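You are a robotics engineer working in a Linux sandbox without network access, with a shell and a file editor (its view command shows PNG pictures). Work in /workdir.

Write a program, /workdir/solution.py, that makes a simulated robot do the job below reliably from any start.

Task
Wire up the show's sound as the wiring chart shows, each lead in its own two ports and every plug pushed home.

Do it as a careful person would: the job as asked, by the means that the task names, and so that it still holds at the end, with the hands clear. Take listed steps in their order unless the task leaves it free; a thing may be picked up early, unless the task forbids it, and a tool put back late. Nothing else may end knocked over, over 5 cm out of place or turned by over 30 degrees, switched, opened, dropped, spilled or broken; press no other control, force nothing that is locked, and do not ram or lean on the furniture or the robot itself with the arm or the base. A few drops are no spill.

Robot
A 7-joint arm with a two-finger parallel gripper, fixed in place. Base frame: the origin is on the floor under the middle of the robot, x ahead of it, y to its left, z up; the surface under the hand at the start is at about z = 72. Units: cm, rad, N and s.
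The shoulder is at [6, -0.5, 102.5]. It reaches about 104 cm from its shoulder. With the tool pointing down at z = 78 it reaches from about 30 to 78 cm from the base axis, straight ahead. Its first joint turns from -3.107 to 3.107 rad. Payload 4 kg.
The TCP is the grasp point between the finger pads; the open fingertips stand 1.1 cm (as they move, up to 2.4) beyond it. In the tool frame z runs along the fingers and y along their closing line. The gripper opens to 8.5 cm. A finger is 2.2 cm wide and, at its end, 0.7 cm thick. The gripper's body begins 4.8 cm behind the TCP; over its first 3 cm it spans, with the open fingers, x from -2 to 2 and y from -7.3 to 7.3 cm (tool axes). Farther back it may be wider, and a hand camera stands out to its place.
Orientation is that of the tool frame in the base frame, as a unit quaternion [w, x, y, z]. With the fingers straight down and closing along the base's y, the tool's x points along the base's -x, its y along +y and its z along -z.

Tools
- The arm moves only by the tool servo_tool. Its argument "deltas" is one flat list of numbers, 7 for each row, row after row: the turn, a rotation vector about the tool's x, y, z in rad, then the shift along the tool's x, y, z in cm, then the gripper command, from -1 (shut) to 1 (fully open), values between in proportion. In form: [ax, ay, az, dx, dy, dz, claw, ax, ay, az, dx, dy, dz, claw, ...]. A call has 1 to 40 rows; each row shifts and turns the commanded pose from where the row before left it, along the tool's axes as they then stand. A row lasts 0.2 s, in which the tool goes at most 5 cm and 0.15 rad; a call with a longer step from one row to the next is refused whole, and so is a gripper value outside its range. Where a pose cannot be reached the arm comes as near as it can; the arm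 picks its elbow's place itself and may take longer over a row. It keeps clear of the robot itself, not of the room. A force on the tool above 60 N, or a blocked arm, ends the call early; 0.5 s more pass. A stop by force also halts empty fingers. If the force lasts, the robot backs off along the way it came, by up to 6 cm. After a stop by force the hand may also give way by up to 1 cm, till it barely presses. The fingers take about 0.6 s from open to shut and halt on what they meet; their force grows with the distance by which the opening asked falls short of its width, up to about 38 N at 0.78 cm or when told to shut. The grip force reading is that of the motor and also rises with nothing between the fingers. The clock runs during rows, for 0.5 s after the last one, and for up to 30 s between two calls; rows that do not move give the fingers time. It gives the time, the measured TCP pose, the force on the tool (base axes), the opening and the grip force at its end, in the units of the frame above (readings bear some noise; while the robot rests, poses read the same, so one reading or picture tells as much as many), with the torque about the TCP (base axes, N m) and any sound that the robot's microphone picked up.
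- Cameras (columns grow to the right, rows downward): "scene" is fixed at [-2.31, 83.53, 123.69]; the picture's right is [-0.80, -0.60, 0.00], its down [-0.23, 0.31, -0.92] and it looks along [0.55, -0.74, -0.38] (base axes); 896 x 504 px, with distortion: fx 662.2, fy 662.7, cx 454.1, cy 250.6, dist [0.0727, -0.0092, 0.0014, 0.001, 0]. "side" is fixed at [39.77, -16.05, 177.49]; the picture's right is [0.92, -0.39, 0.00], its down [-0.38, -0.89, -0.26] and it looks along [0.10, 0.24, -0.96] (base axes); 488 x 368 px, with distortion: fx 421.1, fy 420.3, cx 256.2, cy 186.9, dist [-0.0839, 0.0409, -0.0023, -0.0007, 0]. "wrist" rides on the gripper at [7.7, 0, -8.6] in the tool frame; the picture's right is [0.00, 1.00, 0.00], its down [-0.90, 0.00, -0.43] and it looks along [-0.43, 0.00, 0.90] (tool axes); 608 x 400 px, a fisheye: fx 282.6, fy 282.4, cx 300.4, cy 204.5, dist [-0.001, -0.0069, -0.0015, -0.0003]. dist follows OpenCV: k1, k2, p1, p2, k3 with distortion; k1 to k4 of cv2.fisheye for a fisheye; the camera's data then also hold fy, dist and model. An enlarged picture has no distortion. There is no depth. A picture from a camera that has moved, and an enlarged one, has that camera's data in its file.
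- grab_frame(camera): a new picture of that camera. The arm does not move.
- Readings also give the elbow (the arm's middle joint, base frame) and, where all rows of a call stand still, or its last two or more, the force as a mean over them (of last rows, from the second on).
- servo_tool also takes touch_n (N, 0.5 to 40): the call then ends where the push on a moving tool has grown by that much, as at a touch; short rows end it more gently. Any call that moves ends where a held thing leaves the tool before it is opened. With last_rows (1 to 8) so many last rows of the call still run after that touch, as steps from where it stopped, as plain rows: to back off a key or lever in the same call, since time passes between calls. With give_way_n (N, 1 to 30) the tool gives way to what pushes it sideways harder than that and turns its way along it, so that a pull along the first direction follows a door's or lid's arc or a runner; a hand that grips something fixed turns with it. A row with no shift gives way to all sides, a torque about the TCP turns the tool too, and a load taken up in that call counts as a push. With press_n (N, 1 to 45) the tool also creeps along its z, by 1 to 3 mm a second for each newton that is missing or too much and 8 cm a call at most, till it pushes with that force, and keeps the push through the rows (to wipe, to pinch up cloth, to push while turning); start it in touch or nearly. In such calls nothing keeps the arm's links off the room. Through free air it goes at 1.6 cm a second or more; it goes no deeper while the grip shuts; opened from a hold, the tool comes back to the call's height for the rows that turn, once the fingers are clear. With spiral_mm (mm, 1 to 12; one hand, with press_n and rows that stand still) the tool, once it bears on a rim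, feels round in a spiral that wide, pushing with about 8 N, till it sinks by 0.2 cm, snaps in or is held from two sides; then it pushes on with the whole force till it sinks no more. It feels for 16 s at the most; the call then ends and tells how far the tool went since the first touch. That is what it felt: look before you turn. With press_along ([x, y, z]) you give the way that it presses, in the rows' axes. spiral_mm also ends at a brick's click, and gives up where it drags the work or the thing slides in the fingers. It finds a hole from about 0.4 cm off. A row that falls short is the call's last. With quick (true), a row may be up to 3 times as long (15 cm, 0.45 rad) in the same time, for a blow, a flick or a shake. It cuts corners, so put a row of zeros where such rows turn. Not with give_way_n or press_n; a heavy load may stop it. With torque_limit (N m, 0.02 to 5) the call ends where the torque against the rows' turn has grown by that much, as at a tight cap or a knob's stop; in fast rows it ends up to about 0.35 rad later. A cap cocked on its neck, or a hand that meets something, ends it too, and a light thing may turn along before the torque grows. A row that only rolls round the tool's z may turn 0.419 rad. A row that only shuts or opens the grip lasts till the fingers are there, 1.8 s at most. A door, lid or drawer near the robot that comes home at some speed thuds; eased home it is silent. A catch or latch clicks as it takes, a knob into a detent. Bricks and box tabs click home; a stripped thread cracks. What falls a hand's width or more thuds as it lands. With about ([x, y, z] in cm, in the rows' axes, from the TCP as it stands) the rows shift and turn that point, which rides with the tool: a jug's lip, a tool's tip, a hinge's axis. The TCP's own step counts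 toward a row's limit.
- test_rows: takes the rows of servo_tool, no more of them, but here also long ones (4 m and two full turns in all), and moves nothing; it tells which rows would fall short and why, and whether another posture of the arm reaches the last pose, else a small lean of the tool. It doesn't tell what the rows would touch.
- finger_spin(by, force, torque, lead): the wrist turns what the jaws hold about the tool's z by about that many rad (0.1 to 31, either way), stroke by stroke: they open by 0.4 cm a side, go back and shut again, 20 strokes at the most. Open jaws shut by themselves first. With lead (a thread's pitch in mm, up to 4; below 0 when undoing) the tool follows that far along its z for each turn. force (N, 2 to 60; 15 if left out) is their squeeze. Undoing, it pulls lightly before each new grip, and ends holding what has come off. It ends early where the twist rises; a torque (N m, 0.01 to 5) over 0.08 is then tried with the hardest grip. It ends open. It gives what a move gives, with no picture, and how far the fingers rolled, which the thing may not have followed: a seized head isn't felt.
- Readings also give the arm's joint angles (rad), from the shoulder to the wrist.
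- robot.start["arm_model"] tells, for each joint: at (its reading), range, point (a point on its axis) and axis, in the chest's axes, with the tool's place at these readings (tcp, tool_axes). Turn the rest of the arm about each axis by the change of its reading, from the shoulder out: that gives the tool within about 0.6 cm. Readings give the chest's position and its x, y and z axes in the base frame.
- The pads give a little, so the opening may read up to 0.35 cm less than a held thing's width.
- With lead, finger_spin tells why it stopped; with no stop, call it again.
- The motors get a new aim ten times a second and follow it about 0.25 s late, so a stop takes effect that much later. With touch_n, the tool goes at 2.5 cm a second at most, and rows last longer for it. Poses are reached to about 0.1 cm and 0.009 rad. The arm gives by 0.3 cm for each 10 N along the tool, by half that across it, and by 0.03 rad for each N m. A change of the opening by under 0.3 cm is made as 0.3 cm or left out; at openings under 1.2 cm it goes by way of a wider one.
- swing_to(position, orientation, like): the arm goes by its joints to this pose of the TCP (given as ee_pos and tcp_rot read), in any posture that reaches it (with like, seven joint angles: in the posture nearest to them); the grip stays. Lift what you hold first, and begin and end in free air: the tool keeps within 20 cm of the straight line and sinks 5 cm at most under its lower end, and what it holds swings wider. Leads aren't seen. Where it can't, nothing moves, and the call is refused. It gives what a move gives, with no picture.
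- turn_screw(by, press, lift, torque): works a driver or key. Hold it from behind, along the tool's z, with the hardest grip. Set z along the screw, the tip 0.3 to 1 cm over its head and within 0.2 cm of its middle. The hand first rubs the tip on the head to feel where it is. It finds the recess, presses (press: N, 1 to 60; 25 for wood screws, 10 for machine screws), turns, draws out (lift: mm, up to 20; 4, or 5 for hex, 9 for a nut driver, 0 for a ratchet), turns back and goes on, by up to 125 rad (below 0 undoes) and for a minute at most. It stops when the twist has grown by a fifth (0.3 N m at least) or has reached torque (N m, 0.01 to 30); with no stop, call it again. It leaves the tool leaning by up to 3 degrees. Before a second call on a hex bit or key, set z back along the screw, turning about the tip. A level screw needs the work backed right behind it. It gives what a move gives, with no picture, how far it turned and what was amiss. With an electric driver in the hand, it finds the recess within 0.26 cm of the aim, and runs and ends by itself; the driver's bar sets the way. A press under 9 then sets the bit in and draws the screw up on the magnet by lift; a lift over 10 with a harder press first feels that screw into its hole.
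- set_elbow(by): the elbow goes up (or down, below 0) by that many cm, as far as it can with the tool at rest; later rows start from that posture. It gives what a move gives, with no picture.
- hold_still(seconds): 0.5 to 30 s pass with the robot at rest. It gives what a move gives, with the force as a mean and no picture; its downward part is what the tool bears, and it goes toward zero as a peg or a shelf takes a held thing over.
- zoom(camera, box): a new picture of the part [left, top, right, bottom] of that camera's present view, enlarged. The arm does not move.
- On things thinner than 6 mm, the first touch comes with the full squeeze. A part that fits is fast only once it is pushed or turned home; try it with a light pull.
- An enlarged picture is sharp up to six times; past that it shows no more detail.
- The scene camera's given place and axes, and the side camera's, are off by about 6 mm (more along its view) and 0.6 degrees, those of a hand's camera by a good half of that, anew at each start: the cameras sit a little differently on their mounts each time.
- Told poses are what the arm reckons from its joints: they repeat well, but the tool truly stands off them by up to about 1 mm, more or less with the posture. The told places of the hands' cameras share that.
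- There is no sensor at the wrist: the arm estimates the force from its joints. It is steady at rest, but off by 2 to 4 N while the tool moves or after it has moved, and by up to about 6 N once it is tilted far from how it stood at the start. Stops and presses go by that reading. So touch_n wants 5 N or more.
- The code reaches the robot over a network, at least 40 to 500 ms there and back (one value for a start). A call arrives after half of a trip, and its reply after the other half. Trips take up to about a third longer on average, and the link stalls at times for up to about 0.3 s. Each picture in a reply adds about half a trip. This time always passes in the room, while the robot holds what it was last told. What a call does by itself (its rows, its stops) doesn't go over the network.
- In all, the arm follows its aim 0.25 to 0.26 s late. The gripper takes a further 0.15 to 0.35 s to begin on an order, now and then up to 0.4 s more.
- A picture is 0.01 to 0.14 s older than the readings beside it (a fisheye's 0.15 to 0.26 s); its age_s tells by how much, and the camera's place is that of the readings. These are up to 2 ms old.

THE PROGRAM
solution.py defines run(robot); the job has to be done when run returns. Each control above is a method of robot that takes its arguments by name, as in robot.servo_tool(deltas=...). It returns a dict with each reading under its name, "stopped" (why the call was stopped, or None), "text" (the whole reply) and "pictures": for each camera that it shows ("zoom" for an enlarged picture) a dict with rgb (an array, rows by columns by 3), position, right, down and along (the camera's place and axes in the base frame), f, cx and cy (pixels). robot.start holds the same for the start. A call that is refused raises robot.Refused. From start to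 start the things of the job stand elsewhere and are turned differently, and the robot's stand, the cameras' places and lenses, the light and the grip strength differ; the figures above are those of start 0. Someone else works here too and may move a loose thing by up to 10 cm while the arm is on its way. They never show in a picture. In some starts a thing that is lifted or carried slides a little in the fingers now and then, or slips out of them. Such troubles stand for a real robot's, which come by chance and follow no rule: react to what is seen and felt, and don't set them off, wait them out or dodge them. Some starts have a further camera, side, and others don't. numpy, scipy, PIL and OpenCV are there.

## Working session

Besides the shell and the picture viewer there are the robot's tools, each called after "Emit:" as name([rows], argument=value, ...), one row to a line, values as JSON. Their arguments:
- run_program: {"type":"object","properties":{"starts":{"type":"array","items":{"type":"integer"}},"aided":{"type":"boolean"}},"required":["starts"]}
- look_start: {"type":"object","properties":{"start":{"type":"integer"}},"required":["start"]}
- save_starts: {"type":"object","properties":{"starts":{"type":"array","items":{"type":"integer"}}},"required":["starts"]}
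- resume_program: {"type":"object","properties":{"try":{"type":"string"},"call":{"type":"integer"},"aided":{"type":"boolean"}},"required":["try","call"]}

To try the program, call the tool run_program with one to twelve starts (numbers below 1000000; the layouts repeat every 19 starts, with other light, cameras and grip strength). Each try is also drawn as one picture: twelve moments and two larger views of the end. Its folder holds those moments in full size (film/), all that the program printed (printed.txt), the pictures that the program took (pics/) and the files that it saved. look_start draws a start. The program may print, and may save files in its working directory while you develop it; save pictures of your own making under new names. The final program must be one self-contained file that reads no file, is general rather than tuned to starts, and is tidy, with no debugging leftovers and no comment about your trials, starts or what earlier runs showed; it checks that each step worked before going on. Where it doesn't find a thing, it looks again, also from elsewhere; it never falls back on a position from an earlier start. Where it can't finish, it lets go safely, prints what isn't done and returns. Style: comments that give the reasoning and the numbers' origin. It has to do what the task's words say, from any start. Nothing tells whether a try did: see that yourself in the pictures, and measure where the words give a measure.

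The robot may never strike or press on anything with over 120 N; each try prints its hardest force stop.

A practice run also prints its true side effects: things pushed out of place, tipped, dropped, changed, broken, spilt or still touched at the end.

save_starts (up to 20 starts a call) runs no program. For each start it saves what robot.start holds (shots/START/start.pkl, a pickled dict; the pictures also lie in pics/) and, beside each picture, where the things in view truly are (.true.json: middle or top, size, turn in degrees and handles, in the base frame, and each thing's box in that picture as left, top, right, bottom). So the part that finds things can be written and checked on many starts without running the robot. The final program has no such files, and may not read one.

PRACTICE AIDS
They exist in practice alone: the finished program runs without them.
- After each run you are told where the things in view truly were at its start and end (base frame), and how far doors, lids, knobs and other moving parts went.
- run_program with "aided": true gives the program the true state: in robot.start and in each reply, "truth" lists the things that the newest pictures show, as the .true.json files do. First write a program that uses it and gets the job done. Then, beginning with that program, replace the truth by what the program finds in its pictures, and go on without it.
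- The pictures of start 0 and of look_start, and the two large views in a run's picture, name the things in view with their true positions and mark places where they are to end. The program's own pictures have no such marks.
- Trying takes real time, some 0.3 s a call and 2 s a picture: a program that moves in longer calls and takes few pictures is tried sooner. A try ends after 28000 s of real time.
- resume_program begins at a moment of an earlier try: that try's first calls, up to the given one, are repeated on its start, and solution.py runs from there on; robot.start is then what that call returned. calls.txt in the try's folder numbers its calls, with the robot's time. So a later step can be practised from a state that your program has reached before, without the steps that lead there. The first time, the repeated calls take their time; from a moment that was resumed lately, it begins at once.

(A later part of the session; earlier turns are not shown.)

Emit:
run_program(starts=[0,1,2,3,4,5,6,7,8,9,10,11])

```text
start 0: the program ran to its end; ended at 54 s after 26 calls; force stops 0; side effects: none; picture: runs/012_start0/film.png
truly, at the start (base frame, cm): red lead middle [52.7, 39.7, 72.3]; red plug middle [48.4, 24.9, 72.6], turned 58.0 degrees; red plug middle [51.7, 25.0, 72.6], turned 168.0 degrees; blue lead middle [41.6, 34.3, 72.3]; blue plug middle [39.7, 19.3, 72.6], turned 171.0 degrees; blue plug middle [43.5, 19.2, 72.6], turned 133.0 degrees; yellow lead middle [57.7, 33.3, 72.4]; yellow plug middle [57.9, 18.3, 72.6], turned -177.0 degrees; yellow plug middle [61.4, 18.7, 72.6], turned -165.0 degrees; white lead middle [38.4, -9.6, 72.3]; white plug middle [39.9, 6.6, 72.7], turned -7.0 degrees; white plug middle [43.5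, 5.2, 72.7], turned 30.0 degrees; green lead middle [59.2, -16.8, 72.3]; green plug middle [58.2, -1.0, 72.7], turned 160.0 degrees; green plug middle [62.0, -1.2, 72.7], turned 3.0 degrees; orange lead middle [45.3, -11.7, 72.3]
truly, at the end (base frame, cm): red lead middle [52.7, 39.7, 72.3]; red plug middle [48.4, 24.9, 72.6], turned 58.0 degrees; red plug middle [51.7, 25.0, 72.6], turned 168.0 degrees; blue lead middle [41.6, 34.3, 72.3]; blue plug middle [39.7, 19.3, 72.6], turned 171.0 degrees; blue plug middle [43.5, 19.2, 72.6], turned 133.0 degrees; yellow lead middle [57.7, 33.3, 72.4]; yellow plug middle [57.9, 18.3, 72.6], turned -177.0 degrees; yellow plug middle [61.4, 18.7, 72.6], turned -165.0 degrees; white lead middle [38.4, -9.6, 72.3]; white plug middle [39.9, 6.6, 72.7], turned -7.0 degrees; white plug middle [43.5, 5.2, 72.7], turned 30.0 degrees; green lead middle [59.2, -16.8, 72.3]; green plug middle [58.2, -1.0, 72.7], turned 160.0 degrees; green plug middle [62.0, -1.2, 72.7], turned 3.0 degrees; orange lead middle [45.3, -11.7, 72.3]
  #1 servo t=4/8 [-26.45  -5.71  25.78] [85.4  9.7 -0.1] F[1. 0. 1.] o=8.51 q=[-0.2  0.1 -0.3  2.  -0.2  1.1  1.5]  
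  #2 zoom
  #3 servo t=9/15 [-10.51  18.94  21.29] [161.5 -20.1  -0.1] F[-0. -1. -2.] o=8.51 q=[ 0.4  0.6 -0.5  1.5  0.7  1.   1.7]  
  #4 zoom
  #5 servo t=13/22 [-11.79  -6.3   21.49] [135.1 -19.9 -15. ] F[ 3. -1. -3.] o=8.51 q=[-0.1  0.2 -0.4  2.1  0.5  0.5  1.8]  
  #6 zoom
  #7 servo t=16/31 [-22.72 -24.35  24.31] [ 85.8   0.2 -15.1] F[ 1. -0. -1.] o=8.51 q=[-0.7  0.1 -0.2  2.  -0.1  0.8  2.1]  
  #8 zoom
  #9 servo t=19/38 [-20.98 -22.41  15.48] [25.7 34.8  0.1] F[ 1. -0. -2.] o=8.51 q=[-1.   0.3 -0.3  2.3 -1.1  0.6  2.2]  
  #10 zoom
  #11 servo t=23/43 [-20.92 -15.92  15.51] [10.1 35.   0.1] F[-1. -1. -3.] o=8.51 q=[-1.2  0.3 -0.8  2.5 -2.1  0.2  2.7]  out of reach, approached as far as the arm can: row 3 (row 3: joint 4 at its end (1 is at the shoulder); short by 3.4 cm and 0.14 rad)
  #12 servo t=25/48 [-20.85 -15.04  15.63] [10.1 35.   0.1] F[-0. -1. -2.] o=8.51 q=[-1.2  0.3 -0.9  2.5 -2.5  0.1  3.1]  out of reach, approached as far as the arm can: row 1 (row 1: joint 4, 7 at its end (1 is at the shoulder); short by 2.9 cm and 0.0 rad)
  #13 servo t=32/52 [-22.56  23.94  24.04] [-78.   -0.2  -0.6] F[-0. -0. -1.] o=8.51 q=[ 0.6  0.5 -0.2  1.4 -3.1 -1.2  1. ]  
  #14 zoom
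  #15 servo t=35/60 [-15.01   7.45  23.91] [-104.3    0.    -0.3] F[-0. -1. -0.] o=8.51 q=[ 0.2  0.4 -0.2  1.5 -3.1 -1.2  0.9]  
  #16 zoom
  #17 servo t=38/67 [-11.36 -16.79  21.47] [-138.8  -20.    14.6] F[-0. -2. -0.] o=8.51 q=[-0.8  0.3 -0.6  2.  -3.1 -0.5  0.9]  
  #18 zoom
frame [63.39363153  9.57831269 72.        ] 0.011871880943344909 mount [-0.09  0.1   0.27] [-0.13 -0.15 -0.07]
ports [ 35.95  27.96  19.97  11.78   7.37   2.97  -3.03  -7.44 -11.84 -20.33 -25.14 -35.74] [-0.         35.9532448   3.99879745]
counts [2 2 3 5 3 3 3 3 5 3 3 3] miss [0.02  0.034 0.047]
  #19 servo t=42/76 [-14.28   7.65  36.36] [-91.3   0.   29.7] F[ 0. -2. -2.] o=8.51 q=[-0.4  0.1 -1.1  1.7 -2.6 -1.   0.7]  
  #20 zoom
  #21 servo t=47/83 [-19.75 -21.99  23.74] [-0.1  9.6  0.2] F[-1. -1. -1.] o=8.51 q=[-1.3  0.8 -1.7  1.9 -2.2 -1.3  2.5]  
  #22 zoom
  #23 servo t=50/88 [-19.86   0.22  23.86] [-1.4  9.6  0. ] F[ 0. -2. -1.] o=8.51 q=[-0.7  0.6 -1.6  1.9 -2.3 -1.2  2. ]  
  #24 zoom
  #25 servo t=53/94 [-19.79  21.18  23.77] [6.7 9.7 0.2] F[ 0. -2. -1.] o=8.51 q=[ 0.   0.7 -1.3  1.6 -2.3 -1.3  1.8]  
  #26 zoom

start 1: the program ran to its end; ended at 54 s after 28 calls; force stops 0; side effects: none; picture: runs/012_start1/film.png
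truly, at the start (base frame, cm): red lead middle [45.2, 68.8, 72.5]; red plug middle [37.6, 55.4, 72.6], turned -108.0 degrees; red plug middle [39.4, 55.7, 72.6], turned -140.0 degrees; blue lead middle [28.6, 58.6, 72.2]; blue plug middle [34.4, 44.7, 72.6], turned -150.0 degrees; blue plug middle [37.7, 46.6, 72.6], turned -150.0 degrees; yellow lead middle [42.7, 60.3, 72.3]; yellow plug middle [47.4, 45.9, 72.6], turned 30.0 degrees; yellow plug middle [50.7, 47.4, 72.6], turned 179.0 degrees; white lead middle [34.5, 18.8, 72.3]; white plug middle [29.9, 34.0, 72.7], turned 173.0 degrees; white plug middle [33.6, 34.6, 72.7], turned 16.0 degrees; green lead middle [45.7, 12.6, 72.4]; green plug middle [48.5, 28.4, 72.7], turned 172.0 degrees; green plug middle [51.9, 26.8, 72.7], turned 166.0 degrees; orange lead middle [44.0, 19.0, 72.3]
truly, at the end (base frame, cm): red lead middle [45.2, 68.8, 72.5]; red plug middle [37.6, 55.4, 72.6], turned -108.0 degrees; red plug middle [39.4, 55.7, 72.6], turned -140.0 degrees; blue lead middle [28.6, 58.6, 72.2]; blue plug middle [34.4, 44.7, 72.6], turned -150.0 degrees; blue plug middle [37.7, 46.6, 72.6], turned -150.0 degrees; yellow lead middle [42.7, 60.3, 72.3]; yellow plug middle [47.4, 45.9, 72.6], turned 30.0 degrees; yellow plug middle [50.7, 47.4, 72.6], turned 179.0 degrees; white lead middle [34.5, 18.8, 72.3]; white plug middle [29.9, 34.0, 72.7], turned 173.0 degrees; white plug middle [33.6, 34.6, 72.7], turned 16.0 degrees; green lead middle [45.7, 12.6, 72.4]; green plug middle [48.5, 28.4, 72.7], turned 172.0 degrees; green plug middle [51.9, 26.8, 72.7], turned 166.0 degrees; orange lead middle [44.0, 19.0, 72.3]
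  #1 servo t=4/5 [-21.08  -6.6   27.36] [106.9   0.2 -14.7] F[-0.  1. -0.] o=8.52 q=[1.2 0.2 0.2 1.8 0.2 1.  0.8]  
  #2 zoom
  #3 servo t=8/11 [-9.82 23.16 21.52] [173.1 -19.9 -14.8] F[-1. -0. -0.] o=8.52 q=[ 1.2  0.8 -0.   1.   0.3  1.   1.7]  
  #4 zoom
  #5 servo t=11/17 [-10.54  -3.2   21.39] [163.2 -19.9  -0.4] F[-1. -0. -1.] o=8.52 q=[1.1 0.5 0.1 1.6 0.4 1.  1.7]  
  #6 zoom
  #7 servo t=15/21 [-12.44 -29.53  21.29] [140.5 -20.1  -0. ] F[-1.  0.  0.] o=8.52 q=[0.8 0.1 0.2 2.1 0.4 0.8 1.6]  
  #8 zoom
  #9 servo t=24/33 [-17.14 -22.5   15.57] [-24.7  34.9   0.2] F[ 0. -0. -1.] o=8.52 q=[ 1.7  0.4  0.7  2.3  0.7  0.6 -2.1]  
  #10 zoom
  #11 servo t=26/39 [-21.05   0.06  15.6 ] [13.  34.9 -0. ] F[-1. -0. -1.] o=8.52 q=[ 1.7  0.5  0.4  2.1  0.9  0.5 -1.9]  
  #12 zoom
  #13 servo t=29/44 [-18.24  20.42  16.02] [ 53.1  35.1 -15. ] F[-1.  0. -1.] o=8.52 q=[ 1.4  0.7  0.1  1.6  0.9  0.5 -1. ]  
  #14 zoom
  #15 servo t=32/51 [-21.09  22.52  15.57] [-6.8 35.   0.1] F[-1. -1. -1.] o=8.52 q=[ 1.5  1.   0.2  0.9  0.5  1.3 -1.7]  
  #16 zoom
  #17 servo t=36/59 [-21.12   0.08  15.61] [-16.8  34.7  -0.2] F[-1. -0. -1.] o=8.52 q=[ 1.6  0.6  0.3  1.8  0.5  0.9 -2. ]  
  #18 zoom
  #19 servo t=39/65 [-18.25 -20.4   15.97] [-54.6  34.6  15. ] F[-1. -0.  0.] o=8.52 q=[ 1.7  0.4  0.6  2.2  0.6  0.7 -2.6]  
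  #20 zoom
frame [53.32864616 39.70193304 72.        ] 6.740544875800054e-05 mount [-0.31  0.13 -0.13] [0.29 0.17 0.18]
ports [ 35.89  27.88  19.86  11.69   7.29   2.88  -3.13  -7.53 -11.93 -20.41 -25.22 -35.8 ] [ 0.         35.89215062  3.9987451 ]
counts [3 3 4 7 4 4 4 5 7 3 3 3] miss [0.018 0.037 0.053]
  #21 servo t=43/72 [-12.29  -6.52  35.64] [-67.6  10.   29.9] F[-1. -0. -1.] o=8.52 q=[ 1.6  0.2  0.6  1.7  0.4  1.  -2.4]  
  #22 zoom
  #23 servo t=46/78 [-19.59 -21.58  23.93] [-1.1 10.1  0.1] F[ 1. -0. -0.] o=8.52 q=[ 1.3  0.   0.6  2.1  0.1  0.9 -0.8]  
  #24 zoom
  #25 servo t=50/85 [-19.5   -0.26  23.95] [ 5.3  9.8 -0.1] F[-0. -1. -1.] o=8.52 q=[ 1.4  0.4  0.5  1.6 -0.1  1.1 -0.8]  
  #26 zoom
  #27 servo t=54/91 [-18.04  16.41  30.05] [92.  10.1  0.1] F[ 0. -0. -1.] o=8.52 q=[ 1.1  0.7  0.1  0.9 -0.1  1.4  0.6]  
  #28 zoom

start 2: the program ran to its end; ended at 46 s after 28 calls; force stops 0; side effects: none; picture: runs/012_start2/film.png
truly, at the start (base frame, cm): red lead middle [63.2, -41.0, 72.3]; red plug middle [48.5, -37.2, 72.6], turned 45.0 degrees; red plug middle [48.1, -41.0, 72.6], turned 64.0 degrees; blue lead middle [58.8, -28.2, 72.3]; blue plug middle [43.7, -29.6, 72.6], turned 100.0 degrees; blue plug middle [44.5, -33.3, 72.6], turned 101.0 degrees; yellow lead middle [65.9, -50.4, 72.3]; yellow plug middle [51.8, -46.4, 72.6], turned -105.0 degrees; yellow plug middle [50.6, -49.9, 72.6], turned 59.0 degrees; white lead middle [12.5, -25.8, 71.4]; white plug middle [28.1, -29.0, 72.7], turned -111.0 degrees; white plug middle [26.7, -32.6, 72.7], turned -111.0 degrees; green lead middle [24.3, -50.5, 72.3]; green plug middle [38.5, -47.4, 72.7], turned 110.0 degrees; green plug middle [40.2, -50.8, 72.7], turned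 -60.0 degrees; orange lead middle [10.3, -46.0, 72.3]
truly, at the end (base frame, cm): red lead middle [63.2, -41.0, 72.3]; red plug middle [48.5, -37.2, 72.6], turned 45.0 degrees; red plug middle [48.1, -41.0, 72.6], turned 64.0 degrees; blue lead middle [58.8, -28.2, 72.3]; blue plug middle [43.7, -29.6, 72.6], turned 100.0 degrees; blue plug middle [44.5, -33.3, 72.6], turned 101.0 degrees; yellow lead middle [65.9, -50.4, 72.3]; yellow plug middle [51.8, -46.4, 72.6], turned -105.0 degrees; yellow plug middle [50.6, -49.9, 72.6], turned 59.0 degrees; white lead middle [12.5, -25.8, 71.4]; white plug middle [28.1, -29.0, 72.7], turned -111.0 degrees; white plug middle [26.7, -32.6, 72.7], turned -111.0 degrees; green lead middle [24.3, -50.5, 72.3]; green plug middle [38.5, -47.4, 72.7], turned 110.0 degrees; green plug middle [40.2, -50.8, 72.7], turned -60.0 degrees; orange lead middle [10.3, -46.0, 72.3]
  #1 servo t=7/10 [-26.04  -0.07  24.5 ] [50.6 35.1 -0. ] F[-1.  0.  1.] o=8.53 q=[-0.1 -0.   0.6  2.3 -0.   0.2  0. ]  
  #2 zoom
  #3 servo t=12/17 [-10.23  19.69  21.25] [165.  -20.   -0.1] F[-2. -1.  2.] o=8.53 q=[-0.4  0.9  0.3  0.8  0.1  1.3  1.9]  
  #4 zoom
  #5 servo t=14/21 [-11.34  -5.4   21.25] [150.9 -19.9   0. ] F[-1. -0.  2.] o=8.53 q=[-0.5  0.5  0.4  1.6  0.2  1.   1.8]  
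  #6 zoom
  #7 servo t=17/24 [-12.74 -29.83  21.23] [138.5 -19.7  -0.1] F[-1.  1.  3.] o=8.53 q=[-0.8  0.2  0.6  2.   0.2  0.7  2. ]  
  #8 zoom
  #9 servo t=22/33 [-16.99 -22.48  15.49] [-26.7  35.2  -0.1] F[-0. -0.  3.] o=8.53 q=[ 0.2  0.7  1.5  2.4 -0.8  0.3 -0.2]  
  #10 zoom
  #11 servo t=25/40 [-21.04   0.01  15.51] [15.9 35.1 -0. ] F[-0. -2.  3.] o=8.53 q=[ 0.3  0.5  1.1  2.3 -0.7  0.1 -0. ]  
  #12 zoom
  #13 servo t=27/43 [-20.98  22.45  15.59] [15.1 35.  -0.1] F[-3.  1.  1.] o=8.53 q=[ 0.3  1.   1.2  1.5 -0.7  0.7 -0.4]  
  #14 zoom
  #15 servo t=29/49 [-20.89  22.48  15.57] [-14.8  35.    0.1] F[-1. -0.  3.] o=8.53 q=[ 0.2  1.2  1.4  1.1 -0.7  1.3 -1.1]  
  #16 zoom
  #17 servo t=32/52 [-21.03  -0.03  15.54] [-13.9  34.9   0.4] F[-2. -0.  3.] o=8.53 q=[ 0.5  1.   1.5  2.  -0.7  0.7 -0.6]  
  #18 zoom
  #19 servo t=35/62 [-19.43 -15.01  23.97] [-101.5   -0.1   -0.1] F[-3.  2.  1.] o=8.53 q=[-0.1  0.8  1.7  1.8 -0.8  1.5 -1.4]  
  #20 zoom
frame [ 39.27283249 -53.44888233  72.        ] -90.00975503653797 mount [-0.18 -0.34 -0.13] [-0.   -0.28  0.13]
ports [ 36.05  28.08  20.08  11.9    7.5    3.09  -2.9   -7.29 -11.7  -20.17 -24.97 -35.57] [-0.         36.05486056  4.00132616]
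counts [3 3 4 7 5 4 4 5 7 4 3 3] miss [0.053 0.099 0.112]
  #21 servo t=38/69 [-12.35  -5.21  36.72] [-78.1  -0.   29.8] F[-3. -1.  2.] o=8.53 q=[ 0.3  0.7  2.   1.7 -0.9  1.2 -1.2]  
  #22 zoom
  #23 servo t=41/74 [-19.94 -22.16  24.03] [1.3 9.9 0.2] F[-0. -1.  3.] o=8.53 q=[ 0.1  0.3  1.6  2.1 -0.3  0.9  0.1]  
  #24 zoom
  #25 servo t=43/79 [-19.96   0.4   23.95] [-4.7  9.9  0.1] F[-1. -1.  2.] o=8.53 q=[ 0.1  0.7  1.4  1.6 -0.6  1.2 -0.3]  
  #26 zoom
  #27 servo t=46/85 [-19.9   22.54  24.02] [-5.4  9.7 -0.3] F[-3. -3.  1.] o=8.53 q=[-0.1  1.   1.2  0.8 -0.8  1.6 -0.8]  
  #28 zoom

start 3: the program ran to its end; ended at 47 s after 28 calls; force stops 0; side effects: none; picture: runs/012_start3/film.png
truly, at the start (base frame, cm): red lead middle [65.5, -29.2, 72.4]; red plug middle [50.5, -26.7, 72.6], turned 96.0 degrees; red plug middle [51.2, -31.9, 72.6], turned -80.0 degrees; blue lead middle [60.5, -27.1, 72.4]; blue plug middle [46.9, -20.3, 72.6], turned -116.0 degrees; blue plug middle [46.1, -23.8, 72.6], turned -110.0 degrees; yellow lead middle [67.8, -40.9, 72.3]; yellow plug middle [53.6, -37.8, 72.6], turned -104.0 degrees; yellow plug middle [52.4, -41.4, 72.6], turned 61.0 degrees; white lead middle [7.0, -19.9, 72.4]; white plug middle [23.3, -19.6, 72.7], turned -164.0 degrees; white plug middle [22.2, -23.0, 72.7], turned 113.0 degrees; green lead middle [18.3, -38.1, 72.3]; green plug middle [34.2, -37.9, 72.7], turned 67.0 degrees; green plug middle [33.8, -41.7, 72.7], turned -90.0 degrees; orange lead middle [17.3, -20.8, 72.3]
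truly, at the end (base frame, cm): red lead middle [65.5, -29.2, 72.4]; red plug middle [50.5, -26.7, 72.6], turned 96.0 degrees; red plug middle [51.2, -31.9, 72.6], turned -80.0 degrees; blue lead middle [60.5, -27.1, 72.4]; blue plug middle [46.9, -20.3, 72.6], turned -116.0 degrees; blue plug middle [46.1, -23.8, 72.6], turned -110.0 degrees; yellow lead middle [67.8, -40.9, 72.3]; yellow plug middle [53.6, -37.8, 72.6], turned -104.0 degrees; yellow plug middle [52.4, -41.4, 72.6], turned 61.0 degrees; white lead middle [7.0, -19.9, 72.4]; white plug middle [23.3, -19.6, 72.7], turned -164.0 degrees; white plug middle [22.2, -23.0, 72.7], turned 113.0 degrees; green lead middle [18.3, -38.1, 72.3]; green plug middle [34.2, -37.9, 72.7], turned 67.0 degrees; green plug middle [33.8, -41.7, 72.7], turned -90.0 degrees; orange lead middle [17.3, -20.8, 72.3]
  #1 servo t=6/8 [-27.32  -3.17  25.11] [67.4 20.1 -0.2] F[-0. -1. -0.] o=8.53 q=[-0.9  0.  -0.4  2.1  0.   0.7  0. ]  
  #2 zoom
  #3 servo t=10/14 [-10.11  21.45  21.38] [174.2 -19.9   0.1] F[-1. -1. -2.] o=8.53 q=[-0.6  0.8 -0.5  1.   0.7  1.4  1.5]  
  #4 zoom
  #5 servo t=12/18 [-10.53  -3.22  21.36] [163.  -20.2  -0.2] F[-1. -0. -1.] o=8.53 q=[-1.   0.4 -0.6  1.8  0.7  1.   1.4]  
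  #6 zoom
  #7 servo t=15/24 [-11.67 -28.23  21.3 ] [148.5 -19.9  -0.2] F[-0. -1. -0.] o=8.53 q=[-1.4  0.  -0.3  2.3  0.4  0.7  1.8]  
  #8 zoom
  #9 servo t=22/36 [-17.11 -22.65  15.57] [313.5  35.   -0. ] F[-1. -2. -1.] o=8.53 q=[-0.9  0.4 -0.5  2.3  0.9  1.  -2.7]  
  #10 zoom
  #11 servo t=25/42 [-21.03  -0.06  15.62] [12.8 34.9  0. ] F[-1. -2. -1.] o=8.53 q=[-0.7  0.4 -0.7  2.3  1.3  0.9 -2.4]  
  #12 zoom
  #13 servo t=28/47 [-18.03  20.45  16.06] [ 54.3  34.7 -15.2] F[ 1. -1.  0.] o=8.53 q=[-0.6  0.7 -0.7  1.8  1.5  0.9 -1.5]  
  #14 zoom
  #15 servo t=31/53 [-21.06  22.32  15.54] [-20.7  35.   -0.3] F[-0. -2. -2.] o=8.53 q=[-0.3  1.  -0.5  1.   1.   1.6 -2.2]  
  #16 zoom
  #17 servo t=33/57 [-20.94  -0.22  15.61] [-17.1  35.    0.1] F[-1. -0. -2.] o=8.53 q=[-0.5  0.6 -0.6  2.   1.   1.2 -2.5]  
  #18 zoom
  #19 servo t=36/63 [-20.85 -20.98  24.03] [-91.4  -0.1  -0. ] F[-1. -0.  0.] o=8.53 q=[-1.4 -0.  -0.3  2.1 -0.   1.1 -2.1]  
  #20 zoom
frame [ 39.62858136 -43.47099332  72.        ] -89.97484489964833 mount [0.15 0.49 0.01] [ 0.07 -0.08 -0.2 ]
ports [ 35.96  27.96  19.98  11.8    7.41   3.01  -2.98  -7.38 -11.81 -20.37 -25.16 -35.75] [ 0.         35.9589369   3.94013499]
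counts [3 4 5 7 4 4 4 4 7 3 3 3] miss [0.057 0.096 0.124]
  #21 servo t=38/68 [-12.36  -6.4   35.27] [-68.6   9.9  29.9] F[ 0. -2. -2.] o=8.53 q=[-1.1  0.  -0.6  1.8  0.6  1.1 -2.6]  
  #22 zoom
  #23 servo t=42/73 [-19.24 -26.02  24.06] [  7.6   9.8 -15. ] F[-2.  0. -2.] o=8.53 q=[-1.1 -0.1 -0.3  2.2  0.3  1.  -0.7]  
  #24 zoom
  #25 servo t=44/77 [-19.75  -0.45  23.58] [ 4.5  9.9 -0.2] F[-1. -0.  0.] o=8.53 q=[-0.8  0.3 -0.4  1.8  0.3  1.  -1.2]  
  #26 zoom
  #27 servo t=46/82 [-19.78  21.64  23.54] [ 2.6  9.8 -0.3] F[-1. -1. -1.] o=8.53 q=[-0.5  0.7 -0.3  1.1  0.4  1.4 -1.4]  
  #28 zoom

start 4: the program ran to its end; ended at 53 s after 28 calls; force stops 0; side effects: none; picture: runs/012_start4/film.png
truly, at the start (base frame, cm): red lead middle [53.0, -37.8, 72.4]; red plug middle [38.8, -34.0, 72.6], turned -51.0 degrees; red plug middle [37.9, -37.7, 72.6], turned 72.0 degrees; blue lead middle [60.3, -21.2, 72.3]; blue plug middle [45.5, -24.4, 72.6], turned 101.0 degrees; blue plug middle [46.8, -28.0, 72.6], turned 63.0 degrees; yellow lead middle [66.2, -32.8, 72.3]; yellow plug middle [51.2, -34.9, 72.6], turned -74.0 degrees; yellow plug middle [52.2, -38.5, 72.6], turned 62.0 degrees; white lead middle [19.3, -24.0, 72.3]; white plug middle [34.2, -20.0, 72.7], turned 99.0 degrees; white plug middle [35.3, -23.6, 72.7], turned -69.0 degrees; green lead middle [10.7, -38.4, 72.4]; green plug middle [26.6, -38.5, 72.7], turned 91.0 degrees; green plug middle [26.0, -41.9, 72.7], turned 84.0 degrees; orange lead middle [7.1, -35.9, 72.7]
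truly, at the end (base frame, cm): red lead middle [53.0, -37.8, 72.4]; red plug middle [38.8, -34.0, 72.6], turned -51.0 degrees; red plug middle [37.9, -37.7, 72.6], turned 72.0 degrees; blue lead middle [60.3, -21.2, 72.3]; blue plug middle [45.5, -24.4, 72.6], turned 101.0 degrees; blue plug middle [46.8, -28.0, 72.6], turned 63.0 degrees; yellow lead middle [66.2, -32.8, 72.3]; yellow plug middle [51.2, -34.9, 72.6], turned -74.0 degrees; yellow plug middle [52.2, -38.5, 72.6], turned 62.0 degrees; white lead middle [19.3, -24.0, 72.3]; white plug middle [34.2, -20.0, 72.7], turned 99.0 degrees; white plug middle [35.3, -23.6, 72.7], turned -69.0 degrees; green lead middle [10.7, -38.4, 72.4]; green plug middle [26.6, -38.5, 72.7], turned 91.0 degrees; green plug middle [26.0, -41.9, 72.7], turned 84.0 degrees; orange lead middle [7.1, -35.9, 72.7]
  #1 servo t=6/9 [-27.26  -3.22  25.04] [67.4 19.9 -0.4] F[-1. -0. -0.] o=8.52 q=[-1.  -0.2 -0.2  2.3 -0.3  0.8  0.7]  
  #2 zoom
  #3 servo t=10/16 [-10.12  21.47  21.25] [174.3 -20.1   0.2] F[-1. -1.  1.] o=8.52 q=[-0.5  0.8 -0.3  1.   0.6  1.3  1.6]  
  #4 zoom
  #5 servo t=13/22 [-10.56  -3.26  21.25] [162.8 -19.8  -0. ] F[-2.  1.  1.] o=8.52 q=[-0.8  0.4 -0.3  1.8  0.6  1.   1.5]  
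  #6 zoom
  #7 servo t=16/32 [-11.65 -28.18  21.29] [148.5 -19.8  -0.4] F[-1. -0.  2.] o=8.52 q=[-1.2 -0.  -0.1  2.3  0.4  0.7  1.8]  
  #8 zoom
  #9 servo t=24/42 [-17.   -22.63  15.57] [313.4  35.2   0.1] F[-3. -1.  1.] o=8.52 q=[-0.8  0.3 -0.4  2.3  0.9  1.  -2.7]  
  #10 zoom
  #11 servo t=27/49 [-20.97   0.01  15.53] [12.7 34.9 -0.2] F[-1. -1. -0.] o=8.52 q=[-0.6  0.4 -0.6  2.3  1.3  0.9 -2.3]  
  #12 zoom
  #13 servo t=30/54 [-18.12  20.48  16.06] [ 54.1  34.7 -15.3] F[-1.  0. -0.] o=8.52 q=[-0.6  0.7 -0.6  1.8  1.4  0.8 -1.5]  
  #14 zoom
  #15 servo t=33/61 [-21.02  22.38  15.61] [-21.   35.1  -0.1] F[-3. -2.  1.] o=8.52 q=[-0.2  1.  -0.4  1.   0.9  1.6 -2.2]  
  #16 zoom
  #17 servo t=36/68 [-21.    -0.08  15.55] [-17.1  35.   -0.1] F[-2.  0.  1.] o=8.52 q=[-0.4  0.6 -0.5  2.   0.9  1.1 -2.5]  
  #18 zoom
  #19 servo t=40/75 [-20.88 -20.86  23.95] [-91.5  -0.2   0.2] F[-1.  1. -1.] o=8.52 q=[-1.3 -0.1 -0.2  2.1 -0.   1.1 -2.1]  
  #20 zoom
frame [ 39.43674858 -43.52645763  72.        ] -89.96748251845972 mount [-0.08  0.23 -0.29] [-0.05 -0.1  -0.78]
ports [ 36.17  28.17  20.16  11.98   7.56   3.16  -2.85  -7.26 -11.65 -20.14 -24.93 -35.53] [-0.         36.1695571   4.01558451]
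counts [3 3 5 7 4 4 4 4 7 4 3 3] miss [0.026 0.061 0.104]
  #21 servo t=43/81 [-12.16  -6.32  34.72] [-69.3   9.8  29.8] F[-2.  1.  1.] o=8.52 q=[-1.   0.  -0.5  1.9  0.6  1.1 -2.6]  
  #22 zoom
  #23 servo t=47/87 [-19.88 -22.86  23.11] [6.9 9.8 0.1] F[-2.  0.  1.] o=8.52 q=[-0.8 -0.2  0.3  2.3  0.1  0.9 -0.5]  
  #24 zoom
  #25 servo t=50/91 [-19.99  -0.5   23.05] [ 3.8 10.  -0.4] F[-2.  1. -1.] o=8.52 q=[-0.5  0.2  0.   1.8  0.2  1.  -1.1]  
  #26 zoom
  #27 servo t=52/96 [-20.02  21.62  22.95] [2.  9.8 0.1] F[-1. -0.  0.] o=8.52 q=[-0.3  0.7  0.   1.1  0.2  1.3 -1.3]  
  #28 zoom

start 5: the program ran to its end; ended at 47 s after 28 calls; force stops 0; side effects: none; picture: runs/012_start5/film.png
truly, at the start (base frame, cm): red lead middle [20.7, 48.4, 72.3]; red plug middle [32.6, 38.2, 72.6], turned 56.0 degrees; red plug middle [33.4, 41.5, 72.6], turned 66.0 degrees; blue lead middle [28.1, 38.2, 72.3]; blue plug middle [37.3, 30.4, 72.6], turned -174.0 degrees; blue plug middle [41.0, 31.3, 72.6], turned 177.0 degrees; yellow lead middle [34.9, 46.6, 72.3]; yellow plug middle [45.3, 35.9, 72.6], turned 71.0 degrees; yellow plug middle [47.7, 38.3, 72.6], turned -136.0 degrees; white lead middle [47.2, 7.4, 72.3]; white plug middle [36.3, 19.0, 72.7], turned -158.0 degrees; white plug middle [39.3, 21.2, 72.7], turned 43.0 degrees; green lead middle [65.1, 20.3, 72.3]; green plug middle [52.0, 28.5, 72.7], turned -127.0 degrees; green plug middle [53.8, 31.8, 72.7], turned 64.0 degrees; orange lead middle [61.8, 11.4, 72.3]
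truly, at the end (base frame, cm): red lead middle [20.7, 48.4, 72.3]; red plug middle [32.6, 38.2, 72.6], turned 56.0 degrees; red plug middle [33.4, 41.5, 72.6], turned 66.0 degrees; blue lead middle [28.1, 38.2, 72.3]; blue plug middle [37.3, 30.4, 72.6], turned -174.0 degrees; blue plug middle [41.0, 31.3, 72.6], turned 177.0 degrees; yellow lead middle [34.9, 46.6, 72.3]; yellow plug middle [45.3, 35.9, 72.6], turned 71.0 degrees; yellow plug middle [47.7, 38.3, 72.6], turned -136.0 degrees; white lead middle [47.2, 7.4, 72.3]; white plug middle [36.3, 19.0, 72.7], turned -158.0 degrees; white plug middle [39.3, 21.2, 72.7], turned 43.0 degrees; green lead middle [65.1, 20.3, 72.3]; green plug middle [52.0, 28.5, 72.7], turned -127.0 degrees; green plug middle [53.8, 31.8, 72.7], turned 64.0 degrees; orange lead middle [61.8, 11.4, 72.3]
  #1 servo t=10/14 [-26.05   0.    24.59] [-44.5  35.4  -0.2] F[0. 1. 1.] o=8.53 q=[-0.5 -0.3 -1.2  2.3  0.3  0.4 -1. ]  
  #2 zoom
  #3 servo t=16/24 [-11.11  17.29  21.58] [-218.1  -19.9  -14.8] F[-1.  1.  2.] o=8.53 q=[ 0.4  0.4 -0.9  1.9  0.8  0.7  1.4]  
  #4 zoom
  #5 servo t=19/28 [-24.38  -7.67  24.01] [95.1  0.2  0.1] F[1. 1. 0.] o=8.53 q=[-0.3  0.4 -0.9  1.8  0.3  1.2  1.8]  
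  #6 zoom
  #7 servo t=22/33 [-21.08 -22.46  15.52] [23.4 34.9 -0.1] F[-0.  1.  1.] o=8.53 q=[-0.8  0.7 -0.8  1.9 -0.3  0.6  1.6]  
  #8 zoom
  #9 servo t=24/39 [-21.11 -22.47  15.52] [-7.  35.3  0.2] F[0. 0. 2.] o=8.53 q=[-0.7  0.5 -0.8  2.2 -0.5  0.2  1.3]  
  #10 zoom
  #11 servo t=26/43 [-17.05   0.11  15.6 ] [20.2 35.1 -0.3] F[-0.  1.  1.] o=8.53 q=[-0.4  0.5 -0.9  2.3 -0.5  0.1  1.3]  
  #12 zoom
  #13 servo t=28/49 [-21.08  22.58  15.6 ] [-7.8 35.  -0.1] F[0. 0. 2.] o=8.53 q=[ 0.9  0.4 -0.9  2.3 -1.6 -0.8  0.9]  
  #14 zoom
  #15 servo t=31/56 [-18.56  28.6   23.32] [-83.2   9.7  15.1] F[0. 0. 1.] o=8.53 q=[ 0.9  0.5 -0.8  1.7 -2.4 -1.1  0.5]  
  #16 zoom
  #17 servo t=33/61 [-19.73   7.67  24.02] [-99.7  -0.5  -0. ] F[1. 2. 0.] o=8.53 q=[ 0.1  0.4 -0.9  1.7 -2.8 -1.2  1. ]  
  #18 zoom
  #19 servo t=36/67 [-10.79 -18.21  21.28] [-157.   -20.    -0.1] F[-0.  1.  2.] o=8.53 q=[-0.4  0.7 -1.   1.5 -2.7 -0.9  0.6]  
  #20 zoom
frame [52.31639318 37.5924608  72.        ] 45.039701036354934 mount [-0.39 -0.17  0.1 ] [ 0.37  0.13 -0.75]
ports [ 36.04  28.01  19.97  11.78   7.39   2.96  -3.06  -7.49 -11.88 -20.4  -25.18 -35.87] [ 0.         36.04369498  4.08826594]
counts [3 3 4 7 4 4 4 4 6 5 3 3] miss [0.066 0.115 0.162]
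  #21 servo t=39/73 [-12.82   7.05  36.03] [-98.   -0.3  29.9] F[-1. -0.  1.] o=8.53 q=[-0.5  0.2 -1.5  1.8 -2.7 -0.9  1. ]  
  #22 zoom
  #23 servo t=43/79 [-19.8  -21.48  23.02] [-1.5 10.3  0.3] F[ 0.  2. -0.] o=8.53 q=[-0.7  1.  -1.7  1.6 -2.1 -1.5  2.9]  
  #24 zoom
  #25 servo t=45/84 [-19.72   1.19  23.08] [-7.4 10.2  0. ] F[0. 1. 0.] o=8.53 q=[-0.3  0.8 -1.6  1.9 -2.2 -1.3  2.2]  
  #26 zoom
  #27 servo t=47/89 [-19.81  21.98  23.05] [ 3.9  9.9 -0.4] F[1. 0. 1.] o=8.53 q=[ 0.3  0.7 -1.5  1.8 -2.3 -1.3  2. ]  
  #28 zoom

start 6: the program ran to its end; ended at 55 s after 28 calls; force stops 0; side effects: none; picture: runs/012_start6/film.png
truly, at the start (base frame, cm): red lead middle [58.6, -34.6, 72.3]; red plug middle [43.6, -35.4, 72.6], turned -81.0 degrees; red plug middle [44.1, -39.2, 72.6], turned -81.0 degrees; blue lead middle [73.5, -24.2, 72.3]; blue plug middle [59.1, -19.4, 72.6], turned 69.0 degrees; blue plug middle [58.4, -23.1, 72.6], turned 31.0 degrees; yellow lead middle [70.7, -34.0, 72.3]; yellow plug middle [55.6, -35.3, 72.6], turned -70.0 degrees; yellow plug middle [56.4, -39.0, 72.6], turned 65.0 degrees; white lead middle [11.8, -30.7, 72.5]; white plug middle [24.6, -21.3, 72.7], turned -67.0 degrees; white plug middle [27.1, -25.5, 72.7], turned -62.0 degrees; green lead middle [13.5, -38.6, 72.3]; green plug middle [29.3, -36.8, 72.7], turned 63.0 degrees; green plug middle [29.3, -40.5, 72.7], turned -78.0 degrees; orange lead middle [23.0, -29.4, 72.3]
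truly, at the end (base frame, cm): red lead middle [58.6, -34.6, 72.3]; red plug middle [43.6, -35.4, 72.6], turned -81.0 degrees; red plug middle [44.1, -39.2, 72.6], turned -81.0 degrees; blue lead middle [73.5, -24.2, 72.3]; blue plug middle [59.1, -19.4, 72.6], turned 69.0 degrees; blue plug middle [58.4, -23.1, 72.6], turned 31.0 degrees; yellow lead middle [70.7, -34.0, 72.3]; yellow plug middle [55.6, -35.3, 72.6], turned -70.0 degrees; yellow plug middle [56.4, -39.0, 72.6], turned 65.0 degrees; white lead middle [11.8, -30.7, 72.5]; white plug middle [24.6, -21.3, 72.7], turned -67.0 degrees; white plug middle [27.1, -25.5, 72.7], turned -62.0 degrees; green lead middle [13.5, -38.6, 72.3]; green plug middle [29.3, -36.8, 72.7], turned 63.0 degrees; green plug middle [29.3, -40.5, 72.7], turned -78.0 degrees; orange lead middle [23.0, -29.4, 72.3]
  #1 servo t=7/11 [-26.37  -5.54  25.95] [85.8 10.4 -0.2] F[ 1. -1. -1.] o=8.52 q=[-0.6  0.2 -0.1  1.8 -0.   1.   0.4]  
  #2 zoom
  #3 servo t=11/20 [-9.94 23.78 21.5 ] [176.1 -19.8 -14.8] F[-0. -1. -1.] o=8.52 q=[-0.5  0.8 -0.3  1.1  0.6  1.   1.5]  
  #4 zoom
  #5 servo t=14/28 [-10.34  -2.54  21.28] [166.8 -19.9   0. ] F[ 1. -0. -0.] o=8.52 q=[-0.7  0.5 -0.3  1.7  0.5  1.   1.5]  
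  #6 zoom
  #7 servo t=18/35 [-12.21 -28.89  21.33] [143.7 -19.9  -0.2] F[ 1. -1.  0.] o=8.52 q=[-1.   0.1 -0.1  2.2  0.5  0.8  1.5]  
  #8 zoom
  #9 servo t=26/45 [-16.95 -22.59  15.65] [-36.1  35.    0.1] F[-0. -0. -0.] o=8.52 q=[-0.3  0.3  0.1  2.3  0.8  0.9 -2.4]  
  #10 zoom
  #11 servo t=29/50 [-20.94  -0.    15.67] [16.8 35.1 -0.3] F[-0. -0.  0.] o=8.52 q=[-0.2  0.4 -0.1  2.1  1.1  0.7 -2.1]  
  #12 zoom
  #13 servo t=32/56 [-18.    20.57  16.08] [ 56.2  34.7 -15. ] F[ 0. -1. -1.] o=8.52 q=[-0.3  0.7 -0.2  1.7  1.1  0.6 -1.2]  
  #14 zoom
  #15 servo t=35/65 [-20.96  22.4   15.63] [-4.1 34.8  0.1] F[ 1. -0. -2.] o=8.52 q=[-0.1  0.9 -0.1  1.   0.7  1.3 -1.9]  
  #16 zoom
  #17 servo t=38/72 [-20.97  -0.01  15.56] [-13.1  34.9  -0.1] F[ 0. -0. -1.] o=8.52 q=[-0.1  0.6 -0.   1.8  0.8  1.  -2.2]  
  #18 zoom
  #19 servo t=41/79 [-17.06 -22.51  15.65] [-51.1  34.8  -0.2] F[ 0. -0.  1.] o=8.52 q=[-0.3  0.4  0.1  2.1  0.6  1.  -2.5]  
  #20 zoom
frame [ 44.75508266 -43.50585759  72.        ] -89.97020687223616 mount [-0.23  0.47  0.  ] [-0.04  0.19 -0.34]
ports [ 35.98  27.95  19.94  11.75   7.34   2.93  -3.06  -7.46 -11.86 -20.36 -25.17 -35.75] [ 0.         35.97691565  3.98652521]
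counts [3 3 4 7 4 4 5 5 7 4 3 3] miss [0.027 0.049 0.08 ]
  #21 servo t=45/86 [-14.9    0.45  35.12] [-79.3  10.1  29.9] F[ 1. -1.  0.] o=8.52 q=[-0.2  0.3  0.2  1.5  0.5  1.3 -2.8]  
  #22 zoom
  #23 servo t=49/91 [-19.5  -22.19  23.51] [ 0.4 10.1 -0. ] F[-1. -2. -0.] o=8.52 q=[-0.5 -0.1  0.3  2.2  0.2  0.9 -0.8]  
  #24 zoom
  #25 servo t=52/95 [-19.56  -0.87  23.45] [ 8.3  9.8 -0.3] F[-1. -0. -0.] o=8.52 q=[-0.4  0.3  0.1  1.7  0.1  1.  -1. ]  
  #26 zoom
  #27 servo t=54/102 [-19.56  21.52  23.43] [ 4.6  9.8 -0.5] F[-0. -0. -1.] o=8.52 q=[-0.2  0.8  0.1  0.8  0.1  1.4 -1.2]  
  #28 zoom

start 7: the program ran to its end; ended at 48 s after 28 calls; force stops 0; side effects: none; picture: runs/012_start7/film.png
truly, at the start (base frame, cm): red lead middle [64.3, -28.3, 72.3]; red plug middle [49.1, -28.2, 72.6], turned -38.0 degrees; red plug middle [49.6, -32.0, 72.6], turned 75.0 degrees; blue lead middle [77.1, -16.4, 71.8]; blue plug middle [62.8, -21.2, 72.6], turned 117.0 degrees; blue plug middle [64.5, -24.6, 72.6], turned 117.0 degrees; yellow lead middle [71.8, -34.5, 72.3]; yellow plug middle [56.8, -36.1, 72.6], turned -68.0 degrees; yellow plug middle [57.7, -39.8, 72.6], turned 69.0 degrees; white lead middle [21.7, -21.5, 72.5]; white plug middle [37.4, -18.2, 72.7], turned -82.0 degrees; white plug middle [37.4, -21.7, 72.7], turned -85.0 degrees; green lead middle [15.1, -41.1, 72.3]; green plug middle [29.9, -37.8, 72.7], turned 102.0 degrees; green plug middle [31.2, -41.4, 72.7], turned -66.0 degrees; orange lead middle [24.9, -25.0, 72.4]
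truly, at the end (base frame, cm): red lead middle [64.3, -28.3, 72.3]; red plug middle [49.1, -28.2, 72.6], turned -38.0 degrees; red plug middle [49.6, -32.0, 72.6], turned 75.0 degrees; blue lead middle [77.1, -16.4, 71.8]; blue plug middle [62.8, -21.2, 72.6], turned 117.0 degrees; blue plug middle [64.5, -24.6, 72.6], turned 117.0 degrees; yellow lead middle [71.8, -34.5, 72.3]; yellow plug middle [56.8, -36.1, 72.6], turned -68.0 degrees; yellow plug middle [57.7, -39.8, 72.6], turned 69.0 degrees; white lead middle [21.7, -21.5, 72.5]; white plug middle [37.4, -18.2, 72.7], turned -82.0 degrees; white plug middle [37.4, -21.7, 72.7], turned -85.0 degrees; green lead middle [15.1, -41.1, 72.3]; green plug middle [29.9, -37.8, 72.7], turned 102.0 degrees; green plug middle [31.2, -41.4, 72.7], turned -66.0 degrees; orange lead middle [24.9, -25.0, 72.4]
  #1 servo t=8/12 [-20.82  -6.35  27.43] [-250.9   -0.1  -15.4] F[ 0. -1. -1.] o=8.53 q=[-1.1  0.1 -0.7  1.9  0.3  1.   0.6]  
  #2 zoom
  #3 servo t=11/21 [-9.84 23.48 21.6 ] [174.9 -20.2 -15.1] F[-1.  0. -3.] o=8.53 q=[-0.7  0.8 -0.7  1.1  0.9  1.1  1.4]  
  #4 zoom
  #5 servo t=14/25 [-10.36  -2.72  21.25] [165.1 -20.1   0.1] F[ 1.  0. -0.] o=8.53 q=[-1.   0.5 -0.7  1.7  0.8  1.2  1.3]  
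  #6 zoom
  #7 servo t=17/33 [-12.49 -29.33  21.29] [140.9 -20.1  -0.2] F[-1.  1. -0.] o=8.53 q=[-1.5  0.1 -0.6  2.2  0.5  0.9  1.5]  
  #8 zoom
  #9 servo t=24/42 [-16.97 -22.59  15.64] [320.8  35.3   0.1] F[-1.  1. -2.] o=8.53 q=[-0.6  0.4 -0.2  2.3  0.8  1.  -2.6]  
  #10 zoom
  #11 servo t=26/47 [-20.96   0.    15.53] [14.9 35.1 -0.4] F[ 0.  0. -3.] o=8.53 q=[-0.4  0.4 -0.4  2.2  1.2  0.8 -2.2]  
  #12 zoom
  #13 servo t=29/51 [-18.17  20.49  15.99] [ 55.2  34.8 -15. ] F[ 1. -1. -3.] o=8.53 q=[-0.5  0.7 -0.5  1.7  1.3  0.8 -1.3]  
  #14 zoom
  #15 servo t=32/58 [-20.93  22.45  15.56] [-5.  35.  -0.1] F[-1.  1. -1.] o=8.53 q=[-0.2  1.  -0.3  1.1  0.9  1.4 -2. ]  
  #16 zoom
  #17 servo t=35/64 [-20.96   0.    15.56] [-15.   35.1   0. ] F[ 0.  2. -1.] o=8.53 q=[-0.3  0.6 -0.3  1.8  0.9  1.1 -2.4]  
  #18 zoom
  #19 servo t=37/70 [-18.2  -20.51  16.03] [-54.3  34.7  15.1] F[-0.  1. -2.] o=8.53 q=[-0.4  0.4 -0.1  2.3  0.8  1.  -3. ]  
  #20 zoom
frame [ 44.36821955 -43.48511556  72.        ] -89.953604310294 mount [ 0.22 -0.06 -0.18] [ 0.1  -0.03 -0.83]
ports [ 36.15  28.14  20.13  12.     7.64   3.23  -2.79  -7.2  -11.63 -20.14 -25.   -35.65] [ 0.         36.14549106  4.0123405 ]
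counts [3 3 4 7 4 4 4 5 7 4 3 3] miss [0.044 0.145 0.208]
  #21 servo t=40/75 [-14.61   1.07  34.73] [-80.3  10.   30.1] F[ 1.  0. -2.] o=8.53 q=[-0.4  0.3 -0.1  1.5  0.6  1.3 -2.9]  
  #22 zoom
  #23 servo t=43/81 [-19.88 -21.82  23.03] [-0.  10.2  0. ] F[-0.  1. -0.] o=8.53 q=[-0.8 -0.1  0.   2.2  0.2  0.9 -0.8]  
  #24 zoom
  #25 servo t=46/86 [-19.29  -4.08  23.49] [  7.8  10.2 -15. ] F[ 1.  1. -1.] o=8.53 q=[-0.5  0.4 -0.2  1.6  0.4  1.3 -1.2]  
  #26 zoom
  #27 servo t=48/90 [-19.89  21.6   22.99] [ 4.3  9.8 -0.3] F[ 0.  0. -2.] o=8.53 q=[-0.4  0.8 -0.2  0.8  0.3  1.4 -1.3]  
  #28 zoom

start 8: the program ran to its end; ended at 47 s after 28 calls; force stops 0; side effects: none; picture: runs/012_start8/film.png
truly, at the start (base frame, cm): red lead middle [44.0, 62.0, 72.4]; red plug middle [38.7, 47.4, 72.6], turned -162.0 degrees; red plug middle [43.8, 47.1, 72.6], turned -87.0 degrees; blue lead middle [28.0, 60.9, 72.2]; blue plug middle [31.1, 46.0, 72.6], turned -161.0 degrees; blue plug middle [34.7, 47.3, 72.6], turned -161.0 degrees; yellow lead middle [42.5, 49.4, 72.3]; yellow plug middle [48.2, 35.3, 72.6], turned 33.0 degrees; yellow plug middle [51.4, 37.2, 72.6], turned 50.0 degrees; white lead middle [28.5, 12.7, 72.3]; white plug middle [30.4, 28.4, 72.7], turned 102.0 degrees; white plug middle [33.7, 27.7, 72.7], turned -8.0 degrees; green lead middle [45.5, -1.2, 72.3]; green plug middle [46.4, 14.7, 72.7], turned 145.0 degrees; green plug middle [50.1, 14.1, 72.7], turned 1.0 degrees; orange lead middle [36.7, 10.8, 72.3]
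truly, at the end (base frame, cm): red lead middle [44.0, 62.0, 72.4]; red plug middle [38.7, 47.4, 72.6], turned -162.0 degrees; red plug middle [43.8, 47.1, 72.6], turned -87.0 degrees; blue lead middle [28.0, 60.9, 72.2]; blue plug middle [31.1, 46.0, 72.6], turned -161.0 degrees; blue plug middle [34.7, 47.3, 72.6], turned -161.0 degrees; yellow lead middle [42.5, 49.4, 72.3]; yellow plug middle [48.2, 35.3, 72.6], turned 33.0 degrees; yellow plug middle [51.4, 37.2, 72.6], turned 50.0 degrees; white lead middle [28.5, 12.7, 72.3]; white plug middle [30.4, 28.4, 72.7], turned 102.0 degrees; white plug middle [33.7, 27.7, 72.7], turned -8.0 degrees; green lead middle [45.5, -1.2, 72.3]; green plug middle [46.4, 14.7, 72.7], turned 145.0 degrees; green plug middle [50.1, 14.1, 72.7], turned 1.0 degrees; orange lead middle [36.7, 10.8, 72.3]
  #1 servo t=4/7 [-21.4   -6.79  27.25] [104.5   0.1 -14.8] F[ 1. -1.  0.] o=8.53 q=[1.1 0.1 0.2 1.9 0.2 1.  0.8]  
  #2 zoom
  #3 servo t=7/13 [-10.3   20.17  21.21] [168.4 -20.1   0.3] F[ 1. -0.  1.] o=8.53 q=[1.1 0.7 0.  1.2 0.3 1.2 1.7]  
  #4 zoom
  #5 servo t=10/19 [-11.33  -5.04  21.27] [153.4 -19.7   0.1] F[ 1. -1.  0.] o=8.53 q=[1.  0.3 0.2 1.9 0.4 0.9 1.7]  
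  #6 zoom
  #7 servo t=13/25 [-11.91 -28.95  21.49] [134.7 -20.  -14.9] F[ 1. -1.  1.] o=8.53 q=[ 0.6 -0.1  0.4  2.3  0.3  0.5  1.9]  
  #8 zoom
  #9 servo t=20/38 [-20.87 -22.45  21.57] [-45.4  35.1   0.1] F[ 1. -1. -1.] o=8.53 q=[ 0.6  0.1 -0.4  2.3  0.8  1.  -2.3]  
  #10 zoom
  #11 servo t=23/44 [-20.94   0.05  15.66] [ 3.5 35.1  0.2] F[ 1. -1. -0.] o=8.53 q=[ 0.9  0.4 -0.5  2.3  1.3  0.8 -2.4]  
  #12 zoom
  #13 servo t=25/48 [-21.08  22.57  15.56] [18.2 34.8 -0.4] F[ 1. -0. -0.] o=8.53 q=[ 1.   0.7 -0.6  1.7  1.2  1.  -2. ]  
  #14 zoom
  #15 servo t=28/55 [-18.67  25.09  16.04] [-42.  35.  15.] F[ 1. -1.  0.] o=8.53 q=[ 1.3  1.  -0.4  1.1  0.9  1.5 -2.6]  
  #16 zoom
  #17 servo t=32/59 [-20.92   0.04  15.51] [-12.   35.   -0.1] F[ 1. -1. -0.] o=8.53 q=[ 1.   0.5 -0.5  2.1  1.1  1.  -2.4]  
  #18 zoom
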